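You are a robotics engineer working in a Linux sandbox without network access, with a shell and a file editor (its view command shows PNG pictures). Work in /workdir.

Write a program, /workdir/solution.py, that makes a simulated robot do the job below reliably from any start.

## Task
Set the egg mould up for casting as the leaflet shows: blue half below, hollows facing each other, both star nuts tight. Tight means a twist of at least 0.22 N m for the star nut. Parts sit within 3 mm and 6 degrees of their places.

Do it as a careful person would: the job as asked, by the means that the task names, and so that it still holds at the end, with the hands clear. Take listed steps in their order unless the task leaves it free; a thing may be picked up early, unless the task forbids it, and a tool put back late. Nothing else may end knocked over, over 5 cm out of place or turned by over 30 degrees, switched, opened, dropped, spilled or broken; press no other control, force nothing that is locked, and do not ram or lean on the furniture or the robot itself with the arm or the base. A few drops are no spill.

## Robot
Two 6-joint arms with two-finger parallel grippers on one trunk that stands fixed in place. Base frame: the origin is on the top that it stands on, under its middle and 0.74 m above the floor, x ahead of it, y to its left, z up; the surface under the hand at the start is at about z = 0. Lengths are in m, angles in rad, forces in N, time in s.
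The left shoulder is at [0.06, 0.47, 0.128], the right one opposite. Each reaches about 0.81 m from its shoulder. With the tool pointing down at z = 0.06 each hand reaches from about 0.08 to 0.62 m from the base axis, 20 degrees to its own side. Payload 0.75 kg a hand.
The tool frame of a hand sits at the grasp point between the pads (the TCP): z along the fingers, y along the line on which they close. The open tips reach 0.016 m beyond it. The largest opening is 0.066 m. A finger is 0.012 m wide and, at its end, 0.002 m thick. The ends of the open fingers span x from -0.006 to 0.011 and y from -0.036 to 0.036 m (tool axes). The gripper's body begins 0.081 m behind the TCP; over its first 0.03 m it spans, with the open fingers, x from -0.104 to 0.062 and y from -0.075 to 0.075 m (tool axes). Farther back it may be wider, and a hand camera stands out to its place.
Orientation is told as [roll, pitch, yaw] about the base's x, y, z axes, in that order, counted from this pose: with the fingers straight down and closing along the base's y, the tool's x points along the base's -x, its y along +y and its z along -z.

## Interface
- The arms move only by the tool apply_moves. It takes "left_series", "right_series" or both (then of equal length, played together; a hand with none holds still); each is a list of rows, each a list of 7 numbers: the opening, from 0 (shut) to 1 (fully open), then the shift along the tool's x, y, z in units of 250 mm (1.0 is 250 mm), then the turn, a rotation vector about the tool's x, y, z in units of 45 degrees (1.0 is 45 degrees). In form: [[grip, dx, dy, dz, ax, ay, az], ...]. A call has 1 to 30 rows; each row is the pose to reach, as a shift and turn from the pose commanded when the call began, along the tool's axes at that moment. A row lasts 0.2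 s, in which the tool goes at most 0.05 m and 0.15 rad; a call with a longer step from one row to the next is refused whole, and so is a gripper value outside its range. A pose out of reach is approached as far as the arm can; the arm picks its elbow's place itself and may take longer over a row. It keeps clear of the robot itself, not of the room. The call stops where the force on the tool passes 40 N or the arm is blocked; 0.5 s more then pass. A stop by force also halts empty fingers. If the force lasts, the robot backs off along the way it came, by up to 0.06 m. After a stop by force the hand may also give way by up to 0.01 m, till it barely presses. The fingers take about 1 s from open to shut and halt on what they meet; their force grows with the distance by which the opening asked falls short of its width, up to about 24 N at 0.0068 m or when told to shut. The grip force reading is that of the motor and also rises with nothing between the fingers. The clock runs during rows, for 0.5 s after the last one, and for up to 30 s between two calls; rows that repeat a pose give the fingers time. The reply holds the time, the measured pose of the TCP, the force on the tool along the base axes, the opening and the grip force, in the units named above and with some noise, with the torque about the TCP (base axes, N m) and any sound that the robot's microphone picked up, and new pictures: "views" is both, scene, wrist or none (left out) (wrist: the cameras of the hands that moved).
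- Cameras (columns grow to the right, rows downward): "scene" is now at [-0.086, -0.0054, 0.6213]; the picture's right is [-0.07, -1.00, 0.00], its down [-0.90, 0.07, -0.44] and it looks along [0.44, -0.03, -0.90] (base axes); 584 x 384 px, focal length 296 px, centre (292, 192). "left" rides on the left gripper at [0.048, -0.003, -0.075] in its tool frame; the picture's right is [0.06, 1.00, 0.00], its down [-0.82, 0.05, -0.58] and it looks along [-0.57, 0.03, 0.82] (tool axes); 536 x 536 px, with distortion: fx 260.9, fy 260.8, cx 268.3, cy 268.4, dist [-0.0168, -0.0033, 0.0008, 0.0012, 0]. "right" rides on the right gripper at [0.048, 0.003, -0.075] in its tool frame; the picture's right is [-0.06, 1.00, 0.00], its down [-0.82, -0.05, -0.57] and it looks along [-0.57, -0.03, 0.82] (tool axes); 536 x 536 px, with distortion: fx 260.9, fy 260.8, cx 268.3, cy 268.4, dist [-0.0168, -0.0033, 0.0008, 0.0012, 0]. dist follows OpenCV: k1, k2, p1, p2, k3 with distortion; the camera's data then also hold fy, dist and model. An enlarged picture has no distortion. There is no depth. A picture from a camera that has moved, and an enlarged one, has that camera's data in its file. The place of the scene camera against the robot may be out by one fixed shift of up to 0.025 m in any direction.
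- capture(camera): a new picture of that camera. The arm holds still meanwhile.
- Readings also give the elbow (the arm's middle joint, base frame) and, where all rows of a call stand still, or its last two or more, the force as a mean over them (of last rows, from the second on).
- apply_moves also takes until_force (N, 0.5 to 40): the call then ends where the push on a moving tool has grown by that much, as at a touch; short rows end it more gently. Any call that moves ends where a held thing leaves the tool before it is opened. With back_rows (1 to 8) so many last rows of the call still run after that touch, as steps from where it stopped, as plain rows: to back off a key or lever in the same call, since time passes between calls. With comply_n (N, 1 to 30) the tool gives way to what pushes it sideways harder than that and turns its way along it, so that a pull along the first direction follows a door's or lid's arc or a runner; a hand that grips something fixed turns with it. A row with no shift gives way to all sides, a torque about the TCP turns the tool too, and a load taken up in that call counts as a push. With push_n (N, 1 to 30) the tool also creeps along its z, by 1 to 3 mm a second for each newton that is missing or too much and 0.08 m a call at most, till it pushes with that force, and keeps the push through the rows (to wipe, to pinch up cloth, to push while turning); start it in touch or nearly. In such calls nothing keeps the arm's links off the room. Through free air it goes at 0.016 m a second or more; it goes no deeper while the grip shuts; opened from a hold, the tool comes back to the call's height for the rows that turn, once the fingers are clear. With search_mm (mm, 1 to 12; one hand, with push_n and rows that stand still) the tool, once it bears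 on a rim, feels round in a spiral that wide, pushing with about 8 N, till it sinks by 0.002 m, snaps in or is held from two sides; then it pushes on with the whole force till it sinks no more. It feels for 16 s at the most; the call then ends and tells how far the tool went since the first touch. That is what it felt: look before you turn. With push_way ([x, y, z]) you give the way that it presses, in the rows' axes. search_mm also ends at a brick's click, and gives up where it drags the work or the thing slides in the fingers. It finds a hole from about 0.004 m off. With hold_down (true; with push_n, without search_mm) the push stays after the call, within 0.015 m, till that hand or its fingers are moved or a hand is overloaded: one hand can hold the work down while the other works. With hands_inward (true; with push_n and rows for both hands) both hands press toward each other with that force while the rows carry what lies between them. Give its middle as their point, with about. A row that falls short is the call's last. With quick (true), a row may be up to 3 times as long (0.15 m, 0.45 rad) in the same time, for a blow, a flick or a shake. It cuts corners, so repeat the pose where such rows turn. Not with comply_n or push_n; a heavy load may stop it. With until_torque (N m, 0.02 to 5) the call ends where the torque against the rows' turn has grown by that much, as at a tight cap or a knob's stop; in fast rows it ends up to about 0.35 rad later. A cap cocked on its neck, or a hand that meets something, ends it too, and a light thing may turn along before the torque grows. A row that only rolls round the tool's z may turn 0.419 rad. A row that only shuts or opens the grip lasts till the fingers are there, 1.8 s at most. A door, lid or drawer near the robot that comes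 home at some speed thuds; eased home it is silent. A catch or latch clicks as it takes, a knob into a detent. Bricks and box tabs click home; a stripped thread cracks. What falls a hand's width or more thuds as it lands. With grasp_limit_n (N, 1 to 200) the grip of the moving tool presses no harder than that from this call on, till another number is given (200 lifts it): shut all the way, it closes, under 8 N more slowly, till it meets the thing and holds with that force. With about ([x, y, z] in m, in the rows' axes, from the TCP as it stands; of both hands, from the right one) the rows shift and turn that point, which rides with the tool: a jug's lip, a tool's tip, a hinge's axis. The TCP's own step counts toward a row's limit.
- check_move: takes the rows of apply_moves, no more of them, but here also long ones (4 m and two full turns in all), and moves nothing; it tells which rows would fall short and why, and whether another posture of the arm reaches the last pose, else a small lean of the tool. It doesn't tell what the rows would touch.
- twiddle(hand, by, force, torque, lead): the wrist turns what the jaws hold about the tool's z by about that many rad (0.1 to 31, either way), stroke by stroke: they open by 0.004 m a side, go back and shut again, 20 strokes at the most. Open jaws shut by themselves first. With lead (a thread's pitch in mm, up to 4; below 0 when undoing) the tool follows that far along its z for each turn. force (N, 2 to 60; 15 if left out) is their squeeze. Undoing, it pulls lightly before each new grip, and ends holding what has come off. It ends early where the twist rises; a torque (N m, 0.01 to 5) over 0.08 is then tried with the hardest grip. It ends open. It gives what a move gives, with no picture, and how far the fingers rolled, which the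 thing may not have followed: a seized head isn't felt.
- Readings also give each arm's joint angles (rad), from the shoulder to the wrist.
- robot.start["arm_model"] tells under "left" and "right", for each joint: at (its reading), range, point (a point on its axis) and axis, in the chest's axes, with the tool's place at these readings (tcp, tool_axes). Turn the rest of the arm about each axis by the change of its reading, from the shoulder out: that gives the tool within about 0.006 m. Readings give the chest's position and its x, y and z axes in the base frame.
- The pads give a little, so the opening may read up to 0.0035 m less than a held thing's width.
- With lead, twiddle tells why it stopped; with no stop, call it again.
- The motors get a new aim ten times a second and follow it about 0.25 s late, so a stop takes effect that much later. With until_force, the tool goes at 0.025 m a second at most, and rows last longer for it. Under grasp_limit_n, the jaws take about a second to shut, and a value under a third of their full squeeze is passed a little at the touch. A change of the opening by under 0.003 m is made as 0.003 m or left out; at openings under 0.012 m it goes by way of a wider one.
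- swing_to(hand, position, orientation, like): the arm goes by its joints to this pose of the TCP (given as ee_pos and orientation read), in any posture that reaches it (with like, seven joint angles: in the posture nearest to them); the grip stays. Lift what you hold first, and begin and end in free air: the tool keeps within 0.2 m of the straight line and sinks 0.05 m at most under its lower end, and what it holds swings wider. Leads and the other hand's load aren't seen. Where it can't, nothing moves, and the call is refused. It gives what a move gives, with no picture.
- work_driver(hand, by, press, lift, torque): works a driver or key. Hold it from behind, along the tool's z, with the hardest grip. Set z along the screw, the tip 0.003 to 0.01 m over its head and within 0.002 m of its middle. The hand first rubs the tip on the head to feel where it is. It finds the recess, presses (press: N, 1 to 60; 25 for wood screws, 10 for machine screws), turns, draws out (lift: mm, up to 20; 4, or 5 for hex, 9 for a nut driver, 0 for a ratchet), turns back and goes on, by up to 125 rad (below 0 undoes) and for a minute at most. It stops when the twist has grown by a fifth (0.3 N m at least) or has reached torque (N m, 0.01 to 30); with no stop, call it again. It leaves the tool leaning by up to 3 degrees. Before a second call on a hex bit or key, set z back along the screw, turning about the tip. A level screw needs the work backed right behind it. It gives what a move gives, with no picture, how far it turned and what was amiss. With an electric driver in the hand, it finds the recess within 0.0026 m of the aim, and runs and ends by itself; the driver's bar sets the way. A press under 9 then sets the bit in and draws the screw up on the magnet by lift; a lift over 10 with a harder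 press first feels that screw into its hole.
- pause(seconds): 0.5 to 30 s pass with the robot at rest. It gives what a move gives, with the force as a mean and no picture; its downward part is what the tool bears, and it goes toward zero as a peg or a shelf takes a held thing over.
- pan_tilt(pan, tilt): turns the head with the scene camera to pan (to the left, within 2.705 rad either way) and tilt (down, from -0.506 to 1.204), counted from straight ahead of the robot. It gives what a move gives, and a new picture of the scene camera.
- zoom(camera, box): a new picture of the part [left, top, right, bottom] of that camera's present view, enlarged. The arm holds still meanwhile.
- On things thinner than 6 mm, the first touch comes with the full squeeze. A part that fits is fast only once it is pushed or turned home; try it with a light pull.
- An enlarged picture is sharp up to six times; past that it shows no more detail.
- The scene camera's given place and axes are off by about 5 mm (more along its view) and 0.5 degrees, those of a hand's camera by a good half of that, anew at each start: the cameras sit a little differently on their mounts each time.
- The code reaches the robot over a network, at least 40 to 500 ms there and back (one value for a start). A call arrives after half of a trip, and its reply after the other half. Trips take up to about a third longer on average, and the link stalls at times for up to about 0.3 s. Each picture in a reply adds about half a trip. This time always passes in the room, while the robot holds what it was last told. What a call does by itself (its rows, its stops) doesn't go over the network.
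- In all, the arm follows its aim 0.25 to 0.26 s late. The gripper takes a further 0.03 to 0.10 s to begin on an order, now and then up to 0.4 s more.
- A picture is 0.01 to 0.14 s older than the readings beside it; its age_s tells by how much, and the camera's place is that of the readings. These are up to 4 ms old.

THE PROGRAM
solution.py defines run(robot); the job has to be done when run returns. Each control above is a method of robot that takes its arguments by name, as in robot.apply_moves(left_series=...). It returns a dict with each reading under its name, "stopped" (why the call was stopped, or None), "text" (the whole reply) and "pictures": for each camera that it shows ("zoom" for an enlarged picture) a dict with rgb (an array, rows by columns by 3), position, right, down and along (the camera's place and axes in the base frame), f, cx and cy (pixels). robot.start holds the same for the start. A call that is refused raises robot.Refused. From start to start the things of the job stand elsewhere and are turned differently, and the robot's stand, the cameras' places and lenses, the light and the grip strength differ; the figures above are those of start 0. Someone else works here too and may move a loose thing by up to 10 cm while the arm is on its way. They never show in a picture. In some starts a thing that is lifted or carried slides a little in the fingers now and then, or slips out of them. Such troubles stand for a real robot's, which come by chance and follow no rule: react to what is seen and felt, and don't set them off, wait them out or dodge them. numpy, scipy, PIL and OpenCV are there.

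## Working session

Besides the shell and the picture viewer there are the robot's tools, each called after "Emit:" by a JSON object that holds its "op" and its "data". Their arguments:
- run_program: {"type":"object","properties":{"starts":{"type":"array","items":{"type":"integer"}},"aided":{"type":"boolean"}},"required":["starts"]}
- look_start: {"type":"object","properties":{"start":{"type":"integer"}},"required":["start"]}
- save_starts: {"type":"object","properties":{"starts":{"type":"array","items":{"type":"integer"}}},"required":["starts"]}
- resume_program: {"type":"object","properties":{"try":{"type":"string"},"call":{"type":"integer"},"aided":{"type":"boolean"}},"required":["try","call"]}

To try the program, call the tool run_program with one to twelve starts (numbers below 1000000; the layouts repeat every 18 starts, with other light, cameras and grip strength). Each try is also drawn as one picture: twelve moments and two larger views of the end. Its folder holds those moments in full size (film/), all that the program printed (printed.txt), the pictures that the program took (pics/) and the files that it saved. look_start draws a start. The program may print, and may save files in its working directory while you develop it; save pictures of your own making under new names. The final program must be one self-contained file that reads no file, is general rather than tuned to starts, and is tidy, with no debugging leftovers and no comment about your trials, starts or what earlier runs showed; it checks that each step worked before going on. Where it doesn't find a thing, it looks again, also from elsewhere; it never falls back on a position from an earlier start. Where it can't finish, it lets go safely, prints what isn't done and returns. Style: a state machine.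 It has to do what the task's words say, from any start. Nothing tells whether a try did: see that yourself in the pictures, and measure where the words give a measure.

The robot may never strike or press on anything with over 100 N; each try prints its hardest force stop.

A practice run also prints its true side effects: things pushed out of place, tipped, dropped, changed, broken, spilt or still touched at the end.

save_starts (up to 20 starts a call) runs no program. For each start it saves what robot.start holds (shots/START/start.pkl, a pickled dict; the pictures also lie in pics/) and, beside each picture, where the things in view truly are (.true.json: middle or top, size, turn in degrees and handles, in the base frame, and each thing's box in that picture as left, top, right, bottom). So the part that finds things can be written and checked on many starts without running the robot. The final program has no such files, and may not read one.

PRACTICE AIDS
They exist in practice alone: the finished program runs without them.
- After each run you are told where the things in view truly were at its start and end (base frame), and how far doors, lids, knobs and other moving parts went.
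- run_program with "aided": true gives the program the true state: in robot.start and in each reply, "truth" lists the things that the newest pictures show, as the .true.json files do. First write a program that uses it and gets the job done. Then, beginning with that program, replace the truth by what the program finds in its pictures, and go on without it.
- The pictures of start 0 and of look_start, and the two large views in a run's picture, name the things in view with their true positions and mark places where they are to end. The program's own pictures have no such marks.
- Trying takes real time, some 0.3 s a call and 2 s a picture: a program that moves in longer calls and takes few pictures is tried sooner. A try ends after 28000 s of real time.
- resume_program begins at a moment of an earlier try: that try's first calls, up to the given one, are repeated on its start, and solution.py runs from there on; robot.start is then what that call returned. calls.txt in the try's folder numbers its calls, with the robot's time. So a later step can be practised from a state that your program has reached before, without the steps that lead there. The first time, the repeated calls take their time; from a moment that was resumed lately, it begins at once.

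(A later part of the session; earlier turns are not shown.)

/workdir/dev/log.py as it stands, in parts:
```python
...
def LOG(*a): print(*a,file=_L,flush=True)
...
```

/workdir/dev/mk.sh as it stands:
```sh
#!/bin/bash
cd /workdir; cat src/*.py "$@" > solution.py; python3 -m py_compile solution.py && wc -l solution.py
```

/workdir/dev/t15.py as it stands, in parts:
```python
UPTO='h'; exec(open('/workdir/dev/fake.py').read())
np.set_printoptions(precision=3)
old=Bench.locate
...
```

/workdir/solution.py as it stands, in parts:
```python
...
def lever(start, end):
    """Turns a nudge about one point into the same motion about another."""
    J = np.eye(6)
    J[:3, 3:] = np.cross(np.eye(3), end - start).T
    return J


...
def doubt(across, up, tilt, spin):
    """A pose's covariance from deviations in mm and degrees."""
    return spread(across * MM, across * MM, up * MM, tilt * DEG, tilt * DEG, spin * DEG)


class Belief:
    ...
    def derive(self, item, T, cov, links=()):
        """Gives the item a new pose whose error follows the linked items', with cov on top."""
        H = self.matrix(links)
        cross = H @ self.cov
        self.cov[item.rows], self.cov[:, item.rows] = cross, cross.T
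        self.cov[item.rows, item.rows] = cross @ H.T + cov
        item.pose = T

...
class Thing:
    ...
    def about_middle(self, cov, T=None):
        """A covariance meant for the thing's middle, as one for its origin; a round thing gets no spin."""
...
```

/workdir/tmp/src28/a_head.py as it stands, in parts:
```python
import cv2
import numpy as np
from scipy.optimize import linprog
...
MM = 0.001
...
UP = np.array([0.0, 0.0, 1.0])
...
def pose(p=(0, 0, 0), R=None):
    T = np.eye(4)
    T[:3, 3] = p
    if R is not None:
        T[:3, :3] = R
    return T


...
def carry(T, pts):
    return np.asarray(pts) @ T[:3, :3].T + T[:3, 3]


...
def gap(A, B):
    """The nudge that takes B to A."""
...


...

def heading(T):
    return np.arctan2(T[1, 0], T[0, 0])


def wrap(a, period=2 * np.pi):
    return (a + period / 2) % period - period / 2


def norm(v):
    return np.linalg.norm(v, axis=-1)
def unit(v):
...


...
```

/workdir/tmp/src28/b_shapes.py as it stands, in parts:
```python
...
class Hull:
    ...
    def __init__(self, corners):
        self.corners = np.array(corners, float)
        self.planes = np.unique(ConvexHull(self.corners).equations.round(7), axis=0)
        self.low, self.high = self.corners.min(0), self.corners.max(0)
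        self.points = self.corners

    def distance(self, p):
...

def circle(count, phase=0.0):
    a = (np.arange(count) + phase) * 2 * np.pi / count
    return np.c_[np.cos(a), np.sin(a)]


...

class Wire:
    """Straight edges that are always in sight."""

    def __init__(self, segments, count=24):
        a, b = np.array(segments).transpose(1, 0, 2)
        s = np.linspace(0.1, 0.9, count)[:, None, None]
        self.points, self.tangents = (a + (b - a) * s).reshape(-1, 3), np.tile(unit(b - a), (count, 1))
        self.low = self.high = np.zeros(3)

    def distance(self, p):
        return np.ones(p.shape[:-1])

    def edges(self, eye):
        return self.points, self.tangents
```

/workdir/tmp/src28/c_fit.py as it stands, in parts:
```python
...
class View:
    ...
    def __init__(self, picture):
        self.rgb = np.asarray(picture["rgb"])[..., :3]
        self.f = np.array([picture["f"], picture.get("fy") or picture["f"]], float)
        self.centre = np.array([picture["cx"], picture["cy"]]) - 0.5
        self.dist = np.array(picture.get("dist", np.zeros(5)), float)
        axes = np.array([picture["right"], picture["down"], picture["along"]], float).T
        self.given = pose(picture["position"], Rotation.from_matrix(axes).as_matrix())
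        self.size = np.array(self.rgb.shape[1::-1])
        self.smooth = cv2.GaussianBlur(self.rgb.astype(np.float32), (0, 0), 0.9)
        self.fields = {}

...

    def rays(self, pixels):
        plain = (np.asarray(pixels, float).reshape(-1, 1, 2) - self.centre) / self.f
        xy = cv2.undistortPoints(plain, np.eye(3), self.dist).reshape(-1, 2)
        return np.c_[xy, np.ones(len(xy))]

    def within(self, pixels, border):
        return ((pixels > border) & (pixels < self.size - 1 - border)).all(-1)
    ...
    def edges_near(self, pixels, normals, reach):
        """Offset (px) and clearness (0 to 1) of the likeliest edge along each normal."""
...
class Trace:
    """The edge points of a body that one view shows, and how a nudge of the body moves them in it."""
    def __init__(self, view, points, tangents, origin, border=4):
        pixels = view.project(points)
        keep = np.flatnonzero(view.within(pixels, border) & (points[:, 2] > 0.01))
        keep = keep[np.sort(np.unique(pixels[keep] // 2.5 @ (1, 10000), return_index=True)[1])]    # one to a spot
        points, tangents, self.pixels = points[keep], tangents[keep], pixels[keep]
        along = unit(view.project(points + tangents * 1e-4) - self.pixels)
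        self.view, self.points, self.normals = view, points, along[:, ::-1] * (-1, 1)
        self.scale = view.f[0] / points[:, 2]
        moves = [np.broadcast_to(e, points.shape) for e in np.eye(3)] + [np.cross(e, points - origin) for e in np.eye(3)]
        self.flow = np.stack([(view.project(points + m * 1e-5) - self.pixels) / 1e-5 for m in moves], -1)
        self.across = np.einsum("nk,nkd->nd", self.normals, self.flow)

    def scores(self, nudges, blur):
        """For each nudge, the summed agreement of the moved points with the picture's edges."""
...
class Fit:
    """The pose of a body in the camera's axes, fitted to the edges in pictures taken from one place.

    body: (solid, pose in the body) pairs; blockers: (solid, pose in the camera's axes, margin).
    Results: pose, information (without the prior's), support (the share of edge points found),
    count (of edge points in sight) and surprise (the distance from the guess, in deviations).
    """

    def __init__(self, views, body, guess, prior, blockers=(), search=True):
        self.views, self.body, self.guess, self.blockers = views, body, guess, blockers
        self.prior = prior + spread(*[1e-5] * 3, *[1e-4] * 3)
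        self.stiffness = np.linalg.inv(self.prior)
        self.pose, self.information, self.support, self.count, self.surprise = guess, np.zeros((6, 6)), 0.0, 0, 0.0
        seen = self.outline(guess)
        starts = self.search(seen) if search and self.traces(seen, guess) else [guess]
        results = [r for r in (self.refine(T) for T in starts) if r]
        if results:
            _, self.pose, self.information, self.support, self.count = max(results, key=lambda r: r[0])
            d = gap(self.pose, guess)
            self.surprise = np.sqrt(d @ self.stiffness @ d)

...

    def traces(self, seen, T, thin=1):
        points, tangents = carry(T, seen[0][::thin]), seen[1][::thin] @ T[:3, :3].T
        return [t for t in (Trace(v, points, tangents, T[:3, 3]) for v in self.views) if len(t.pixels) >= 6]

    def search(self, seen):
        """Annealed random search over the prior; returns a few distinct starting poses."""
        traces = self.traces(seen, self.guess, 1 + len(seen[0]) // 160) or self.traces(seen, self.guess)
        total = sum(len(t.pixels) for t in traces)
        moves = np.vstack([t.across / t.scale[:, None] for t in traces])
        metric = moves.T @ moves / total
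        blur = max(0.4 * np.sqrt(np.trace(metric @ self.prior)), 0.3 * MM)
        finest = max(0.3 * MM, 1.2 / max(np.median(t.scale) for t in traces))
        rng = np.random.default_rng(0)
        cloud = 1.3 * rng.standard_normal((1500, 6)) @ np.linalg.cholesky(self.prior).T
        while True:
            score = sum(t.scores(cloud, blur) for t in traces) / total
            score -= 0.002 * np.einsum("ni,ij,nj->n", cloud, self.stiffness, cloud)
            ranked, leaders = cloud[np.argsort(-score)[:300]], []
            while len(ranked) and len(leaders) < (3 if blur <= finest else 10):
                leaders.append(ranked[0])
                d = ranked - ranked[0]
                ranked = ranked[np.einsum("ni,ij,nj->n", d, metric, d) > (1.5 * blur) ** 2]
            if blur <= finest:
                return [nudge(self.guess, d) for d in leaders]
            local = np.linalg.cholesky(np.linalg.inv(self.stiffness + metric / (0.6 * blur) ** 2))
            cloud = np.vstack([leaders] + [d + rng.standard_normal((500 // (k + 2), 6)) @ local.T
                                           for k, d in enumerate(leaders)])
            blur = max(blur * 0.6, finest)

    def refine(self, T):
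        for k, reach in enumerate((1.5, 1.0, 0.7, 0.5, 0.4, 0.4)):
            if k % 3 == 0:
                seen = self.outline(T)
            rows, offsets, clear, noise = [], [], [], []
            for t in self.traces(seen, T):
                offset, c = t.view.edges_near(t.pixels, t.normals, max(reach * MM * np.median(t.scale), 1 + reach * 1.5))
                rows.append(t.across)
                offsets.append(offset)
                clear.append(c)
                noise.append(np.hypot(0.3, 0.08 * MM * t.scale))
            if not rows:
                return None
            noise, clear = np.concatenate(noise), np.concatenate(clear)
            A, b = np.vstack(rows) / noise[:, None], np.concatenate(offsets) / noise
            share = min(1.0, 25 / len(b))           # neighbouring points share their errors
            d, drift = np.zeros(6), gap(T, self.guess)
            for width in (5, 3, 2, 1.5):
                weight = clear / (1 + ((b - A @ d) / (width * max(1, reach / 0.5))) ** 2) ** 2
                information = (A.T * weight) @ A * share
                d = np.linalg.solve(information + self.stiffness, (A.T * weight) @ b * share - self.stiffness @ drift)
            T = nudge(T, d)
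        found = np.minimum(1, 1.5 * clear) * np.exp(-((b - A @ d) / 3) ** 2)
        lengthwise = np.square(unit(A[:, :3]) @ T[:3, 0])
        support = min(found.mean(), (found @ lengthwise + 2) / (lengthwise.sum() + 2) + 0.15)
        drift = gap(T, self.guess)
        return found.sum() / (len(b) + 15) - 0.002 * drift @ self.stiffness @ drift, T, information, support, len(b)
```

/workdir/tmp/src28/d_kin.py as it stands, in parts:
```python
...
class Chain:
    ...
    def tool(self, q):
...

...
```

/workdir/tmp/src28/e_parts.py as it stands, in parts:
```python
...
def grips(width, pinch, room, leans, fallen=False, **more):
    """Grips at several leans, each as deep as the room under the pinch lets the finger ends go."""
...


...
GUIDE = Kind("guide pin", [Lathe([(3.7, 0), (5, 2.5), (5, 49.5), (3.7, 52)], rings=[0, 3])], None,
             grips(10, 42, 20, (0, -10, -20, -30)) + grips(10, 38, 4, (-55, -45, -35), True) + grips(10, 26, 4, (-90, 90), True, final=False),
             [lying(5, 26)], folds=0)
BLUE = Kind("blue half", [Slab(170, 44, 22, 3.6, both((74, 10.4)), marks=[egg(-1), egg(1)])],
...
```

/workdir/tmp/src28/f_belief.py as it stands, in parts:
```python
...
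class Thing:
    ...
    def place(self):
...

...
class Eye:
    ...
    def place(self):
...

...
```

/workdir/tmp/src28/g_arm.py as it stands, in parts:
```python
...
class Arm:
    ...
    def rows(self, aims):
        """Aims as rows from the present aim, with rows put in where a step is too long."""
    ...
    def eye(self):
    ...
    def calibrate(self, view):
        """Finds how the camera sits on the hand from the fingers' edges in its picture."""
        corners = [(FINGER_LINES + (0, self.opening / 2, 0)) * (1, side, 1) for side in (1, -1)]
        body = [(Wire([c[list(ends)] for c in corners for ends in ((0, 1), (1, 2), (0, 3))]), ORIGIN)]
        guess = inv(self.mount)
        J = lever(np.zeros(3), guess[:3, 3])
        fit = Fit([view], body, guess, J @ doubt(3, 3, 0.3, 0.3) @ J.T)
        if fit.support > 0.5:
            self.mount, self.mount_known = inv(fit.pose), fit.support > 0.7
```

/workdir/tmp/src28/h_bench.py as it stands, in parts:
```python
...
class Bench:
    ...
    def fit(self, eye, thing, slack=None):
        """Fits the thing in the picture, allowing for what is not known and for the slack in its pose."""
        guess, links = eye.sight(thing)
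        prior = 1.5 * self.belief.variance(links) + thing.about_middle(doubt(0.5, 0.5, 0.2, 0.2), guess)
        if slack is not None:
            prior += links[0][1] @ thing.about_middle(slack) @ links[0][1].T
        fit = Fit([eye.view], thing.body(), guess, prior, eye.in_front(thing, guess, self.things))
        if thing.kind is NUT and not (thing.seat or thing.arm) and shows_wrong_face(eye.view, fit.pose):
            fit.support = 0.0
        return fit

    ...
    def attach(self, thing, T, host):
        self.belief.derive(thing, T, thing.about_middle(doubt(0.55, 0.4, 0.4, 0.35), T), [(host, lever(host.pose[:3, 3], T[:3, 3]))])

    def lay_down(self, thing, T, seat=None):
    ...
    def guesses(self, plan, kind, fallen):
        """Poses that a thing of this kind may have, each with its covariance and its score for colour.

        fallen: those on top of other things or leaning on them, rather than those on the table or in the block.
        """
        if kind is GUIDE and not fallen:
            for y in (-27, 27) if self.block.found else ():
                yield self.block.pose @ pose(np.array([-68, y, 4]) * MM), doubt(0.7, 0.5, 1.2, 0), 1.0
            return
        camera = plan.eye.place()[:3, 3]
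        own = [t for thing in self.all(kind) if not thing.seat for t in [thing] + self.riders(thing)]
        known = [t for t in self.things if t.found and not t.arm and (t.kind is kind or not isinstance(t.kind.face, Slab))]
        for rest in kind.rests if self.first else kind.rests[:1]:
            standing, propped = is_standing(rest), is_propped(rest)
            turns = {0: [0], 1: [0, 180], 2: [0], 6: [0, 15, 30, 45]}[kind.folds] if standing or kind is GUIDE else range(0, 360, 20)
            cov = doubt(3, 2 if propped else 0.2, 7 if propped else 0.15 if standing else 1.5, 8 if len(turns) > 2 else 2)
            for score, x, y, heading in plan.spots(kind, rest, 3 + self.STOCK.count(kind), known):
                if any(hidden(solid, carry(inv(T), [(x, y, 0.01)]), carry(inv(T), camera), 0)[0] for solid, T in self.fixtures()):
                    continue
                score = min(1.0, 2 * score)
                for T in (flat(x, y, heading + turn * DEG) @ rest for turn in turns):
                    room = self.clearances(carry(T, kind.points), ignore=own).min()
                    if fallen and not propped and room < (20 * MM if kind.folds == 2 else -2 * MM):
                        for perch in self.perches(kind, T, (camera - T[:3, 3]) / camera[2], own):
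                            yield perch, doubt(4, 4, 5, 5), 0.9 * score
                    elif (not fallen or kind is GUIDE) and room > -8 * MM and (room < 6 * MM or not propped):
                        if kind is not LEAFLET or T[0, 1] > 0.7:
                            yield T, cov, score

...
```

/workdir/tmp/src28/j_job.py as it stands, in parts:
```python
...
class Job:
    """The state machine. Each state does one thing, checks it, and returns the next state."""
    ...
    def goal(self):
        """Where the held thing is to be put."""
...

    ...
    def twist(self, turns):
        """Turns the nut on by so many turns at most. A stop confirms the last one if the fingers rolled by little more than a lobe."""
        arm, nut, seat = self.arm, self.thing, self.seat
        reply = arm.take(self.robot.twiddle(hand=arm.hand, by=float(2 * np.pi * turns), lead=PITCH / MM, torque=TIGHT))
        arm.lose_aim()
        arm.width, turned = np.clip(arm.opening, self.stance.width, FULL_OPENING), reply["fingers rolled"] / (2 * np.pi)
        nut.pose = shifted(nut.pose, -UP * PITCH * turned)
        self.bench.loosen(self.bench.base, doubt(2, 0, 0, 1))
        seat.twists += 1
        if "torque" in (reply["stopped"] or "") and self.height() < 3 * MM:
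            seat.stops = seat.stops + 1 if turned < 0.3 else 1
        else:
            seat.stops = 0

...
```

```bash
cd /workdir && python3 - <<'EOF'
def sub(p,*pairs):
    s=open(p).read()
    for a,b in pairs:
        assert s.count(a)>=1,(p,a); s=s.replace(a,b)
    open(p,'w').write(s)
sub('src/a_head.py',('''def heading(T):
    return np.arctan2(T[1, 0], T[0, 0])


def wrap(a, period=2 * np.pi):
    return (a + period / 2) % period - period / 2


''',''),('import cv2\n','''"""Sets the egg mould up for casting.

Things are found by their colour from the head and then followed by fitting their edges in every picture. One filter
holds their poses together with the errors of the arms' readings. A state machine, Job, takes the parts in the
leaflet's order, brings each to its seat, sees whether it sits there, and tightens the star nuts.
"""
import cv2
'''))
sub('src/b_shapes.py',('''        self.corners = np.array(corners, float)
        self.planes = np.unique(ConvexHull(self.corners).equations.round(7), axis=0)
        self.low, self.high = self.corners.min(0), self.corners.max(0)
        self.points = self.corners
''','''        corners = np.array(corners, float)
        self.planes = np.unique(ConvexHull(corners).equations.round(7), axis=0)
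        self.low, self.high = corners.min(0), corners.max(0)
'''))
s=open('src/b_shapes.py').read(); w=s[s.index('class Wire:'):].rstrip('\n')+'\n\n\n'; s=s[:s.index('\n\nclass Wire:')]
s=s.replace('def circle(',w+'def circle(',1); open('src/b_shapes.py','w').write(s.rstrip('\n')+'\n\n')
sub('src/c_fit.py',('''    def rays(self, pixels):
        plain = (np.asarray(pixels, float).reshape(-1, 1, 2) - self.centre) / self.f
        xy = cv2.undistortPoints(plain, np.eye(3), self.dist).reshape(-1, 2)
        return np.c_[xy, np.ones(len(xy))]

''',''),
('fitted to the edges in pictures taken from one place','fitted to the edges in a picture'),
('def __init__(self, views, body, guess, prior, blockers=(), search=True):\n        self.views, self.body, self.guess, self.blockers = views,','def __init__(self, view, body, guess, prior, blockers=()):\n        self.view, self.body, self.guess, self.blockers = view,'),
('if search and self.traces(seen, guess) else','if self.trace(seen, guess) else'),
('''    def traces(self, seen, T, thin=1):
        points, tangents = carry(T, seen[0][::thin]), seen[1][::thin] @ T[:3, :3].T
        return [t for t in (Trace(v, points, tangents, T[:3, 3]) for v in self.views) if len(t.pixels) >= 6]
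''','''    def trace(self, seen, T, thin=1):
        """The edges as they show with the body at T; None if too little of them does."""
        trace = Trace(self.view, carry(T, seen[0][::thin]), seen[1][::thin] @ T[:3, :3].T, T[:3, 3])
        return trace if len(trace.pixels) >= 6 else None
'''),
('''        traces = self.traces(seen, self.guess, 1 + len(seen[0]) // 160) or self.traces(seen, self.guess)
        total = sum(len(t.pixels) for t in traces)
        moves = np.vstack([t.across / t.scale[:, None] for t in traces])
''','''        trace = self.trace(seen, self.guess, 1 + len(seen[0]) // 160) or self.trace(seen, self.guess)
        total, moves = len(trace.pixels), trace.across / trace.scale[:, None]
'''),
('1.2 / max(np.median(t.scale) for t in traces))','1.2 / np.median(trace.scale))'),
('''            score = sum(t.scores(cloud, blur) for t in traces) / total
            score -= 0.002 * np.einsum''','''            score = trace.scores(cloud, blur) / total - 0.002 * np.einsum'''),
('''            rows, offsets, clear, noise = [], [], [], []
            for t in self.traces(seen, T):
                offset, c = t.view.edges_near(t.pixels, t.normals, max(reach * MM * np.median(t.scale), 1 + reach * 1.5))
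                rows.append(t.across)
                offsets.append(offset)
                clear.append(c)
                noise.append(np.hypot(0.3, 0.08 * MM * t.scale))
            if not rows:
                return None
            noise, clear = np.concatenate(noise), np.concatenate(clear)
            A, b = np.vstack(rows) / noise[:, None], np.concatenate(offsets) / noise
''','''            trace = self.trace(seen, T)
            if not trace:
                return None
            span = max(reach * MM * np.median(trace.scale), 1 + reach * 1.5)
            offsets, clear = self.view.edges_near(trace.pixels, trace.normals, span)
            noise = np.hypot(0.3, 0.08 * MM * trace.scale)
            A, b = trace.across / noise[:, None], offsets / noise
'''),
('    def refine(self, T):\n','    def refine(self, T):\n        """Robust least squares from T on: its merit, the pose, the information, the support and the count."""\n'),
('self.view, self.points, self.normals = view, points, along','self.view, self.normals = view, along'),
('''        axes = np.array([picture["right"], picture["down"], picture["along"]], float).T
        self.given = pose(picture["position"], Rotation.from_matrix(axes).as_matrix())''','''        R = np.array([picture["right"], picture["down"], picture["along"]], float).T
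        self.given = pose(picture["position"], Rotation.from_matrix(R).as_matrix())'''))
sub('src/g_arm.py',('Fit([view],','Fit(view,'))
sub('src/h_bench.py',('Fit([eye.view],','Fit(eye.view,'),
('''        self.belief.derive(thing, T, thing.about_middle(doubt(0.55, 0.4, 0.4, 0.35), T), [(host, lever(host.pose[:3, 3], T[:3, 3]))])
''','''        play = thing.about_middle(doubt(0.55, 0.4, 0.4, 0.35), T)
        self.belief.derive(thing, T, play, [(host, lever(host.pose[:3, 3], T[:3, 3]))])
'''),
('''            turns = {0: [0], 1: [0, 180], 2: [0], 6: [0, 15, 30, 45]}[kind.folds] if standing or kind is GUIDE else range(0, 360, 20)
''','''            turns = range(0, 360, 20)
            if standing or kind is GUIDE:
                turns = {0: [0], 1: [0, 180], 2: [0], 6: [0, 15, 30, 45]}[kind.folds]
'''))
sub('src/e_parts.py',('(-55, -45, -35), True) + grips(10, 26','(-55, -45, -35), True)\n             + grips(10, 26'))
sub('src/j_job.py',('''"""Turns the nut on by so many turns at most. A stop confirms the last one if the fingers rolled by little more than a lobe."""''',
'''"""Turns the nut on by so many turns at most. A stop confirms the last one if little more than a lobe went by."""'''))
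EOF
cat dev/fake.py | head -30; sed -i 's/^np.set_printoptions(precision=3)/np.set_printoptions(precision=3)\nheading=lambda T: np.arctan2(T[1,0],T[0,0]); wrap=lambda a,period=2*np.pi:(a+period\/2)%period-period\/2/' dev/t15.py; python3 dev/t15.py 0 1 3 4 2>&1 | cut -c1-260; dev/mk.sh; grep -n -B3 "^# ------" solution.py | grep -c "^[0-9]*-$"
```

```text
exec(open('/workdir/dev/sv.py').read().replace("load_src('e')","load_src(UPTO)").replace("def stitch","def stitch_old"))
class FakeRobot:
    class Refused(Exception): pass
    def __init__(s,n): s.start=pickle.load(open(f'/workdir/shots/{n%18}/start.pkl','rb'))
def report(b,n):
    tr=truth(n); s=''
    pairs=[]
    for t in b.things:
        c=[(norm(carry(T,k.middle)-t.middle()),T) for k,T in tr if k is t.kind]
        if not t.found: s+=f' MISSING {t.kind.name};'
        elif c: pairs.append((t,min(c,key=lambda x:x[0])[1]))
    A=np.array([t.middle()[:2] for t,T in pairs]); B=np.array([carry(T,t.kind.middle)[:2] for t,T in pairs])
    M,_=cv2.estimateAffinePartial2D(A*1e3,B*1e3); e=norm(A*1e3@M[:,:2].T+M[:,2]-B*1e3)
    for (t,T),x in zip(pairs,e):
        ang=np.degrees(np.arccos(np.clip(t.pose[:3,2]@T[:3,2],-1,1)))
        yaw=np.degrees(wrap(heading(t.pose)-heading(T),2*np.pi/t.kind.folds)) if t.kind.folds and t.kind is not NUT else 0
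        if (x>2.5 or ang>5 or abs(yaw)>2) and len([1 for k,_ in tr if k is t.kind])==b.STOCK.count(t.kind): s+=f' {t.kind.name} off {x:.1f}mm {ang:.0f} {yaw:.0f};'
    return f'scale {np.hypot(*M[0,:2]):.4f} rms {np.sqrt(np.median(e**2)):.1f}'+s
0 26.6s scale 1.0006 rms 0.4 leaf [ 0.51  -0.035] -89 blu92 pin81 bas84 lea68 pin89 cla89 jac79 jac76 gui63 gui64 spo84 spo74 spa78 spa78 sta75 sta75 cor74 cor69
1 26.1s scale 1.0002 rms 0.4 leaf [ 0.551 -0.016] -90 blu89 pin93 bas82 lea69 pin89 cla80 jac77 jac76 gui60 gui59 spo88 spo83 spa81 spa79 sta81 sta72 cor64 cor60
3 25.7s scale 0.9996 rms 0.3 leaf [0.516 0.022] -86 blu87 pin91 bas85 lea62 pin85 cla90 jac82 jac79 gui57 gui54 spo80 spo67 spa81 spa75 sta77 sta77 cor64 cor64
4 26.5s scale 1.0014 rms 0.5 leaf [ 0.549 -0.011] -90 blu87 pin92 bas84 lea72 pin89 cla93 jac76 jac73 gui64 gui62 spo80 spo74 spa78 spa77 sta76 sta76 cor68 cor58
2099 solution.py
17
```

```bash
cd /workdir && python3 - <<'EOF'
import glob
for i,p in enumerate(sorted(glob.glob('src/*.py'))):
    s=open(p).read().strip('\n')+'\n'
    open(p,'w').write(('\n\n' if i else '')+s)
EOF
cat >> dev/log.py <<'EOF'
_cl=Job.check_level
def _clv(s):
    r=_cl(s); x=unit(s.arm.tool()[:3,0]*(1,1,0)); d=gap(s.thing.place(),s.goal())
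    LOG(f"    LEVEL along {d[:3]@x*1e3:.2f} across {d[:3]@np.cross(UP,x)*1e3:.2f} {np.degrees(d[3:])}"); return r
_clv.__name__='check_level'; Job.check_level=_clv
EOF
dev/mk.sh dev/log.py; rm -rf tmp/src28; cp -r src tmp/src28
```

```text
2251 solution.py
```

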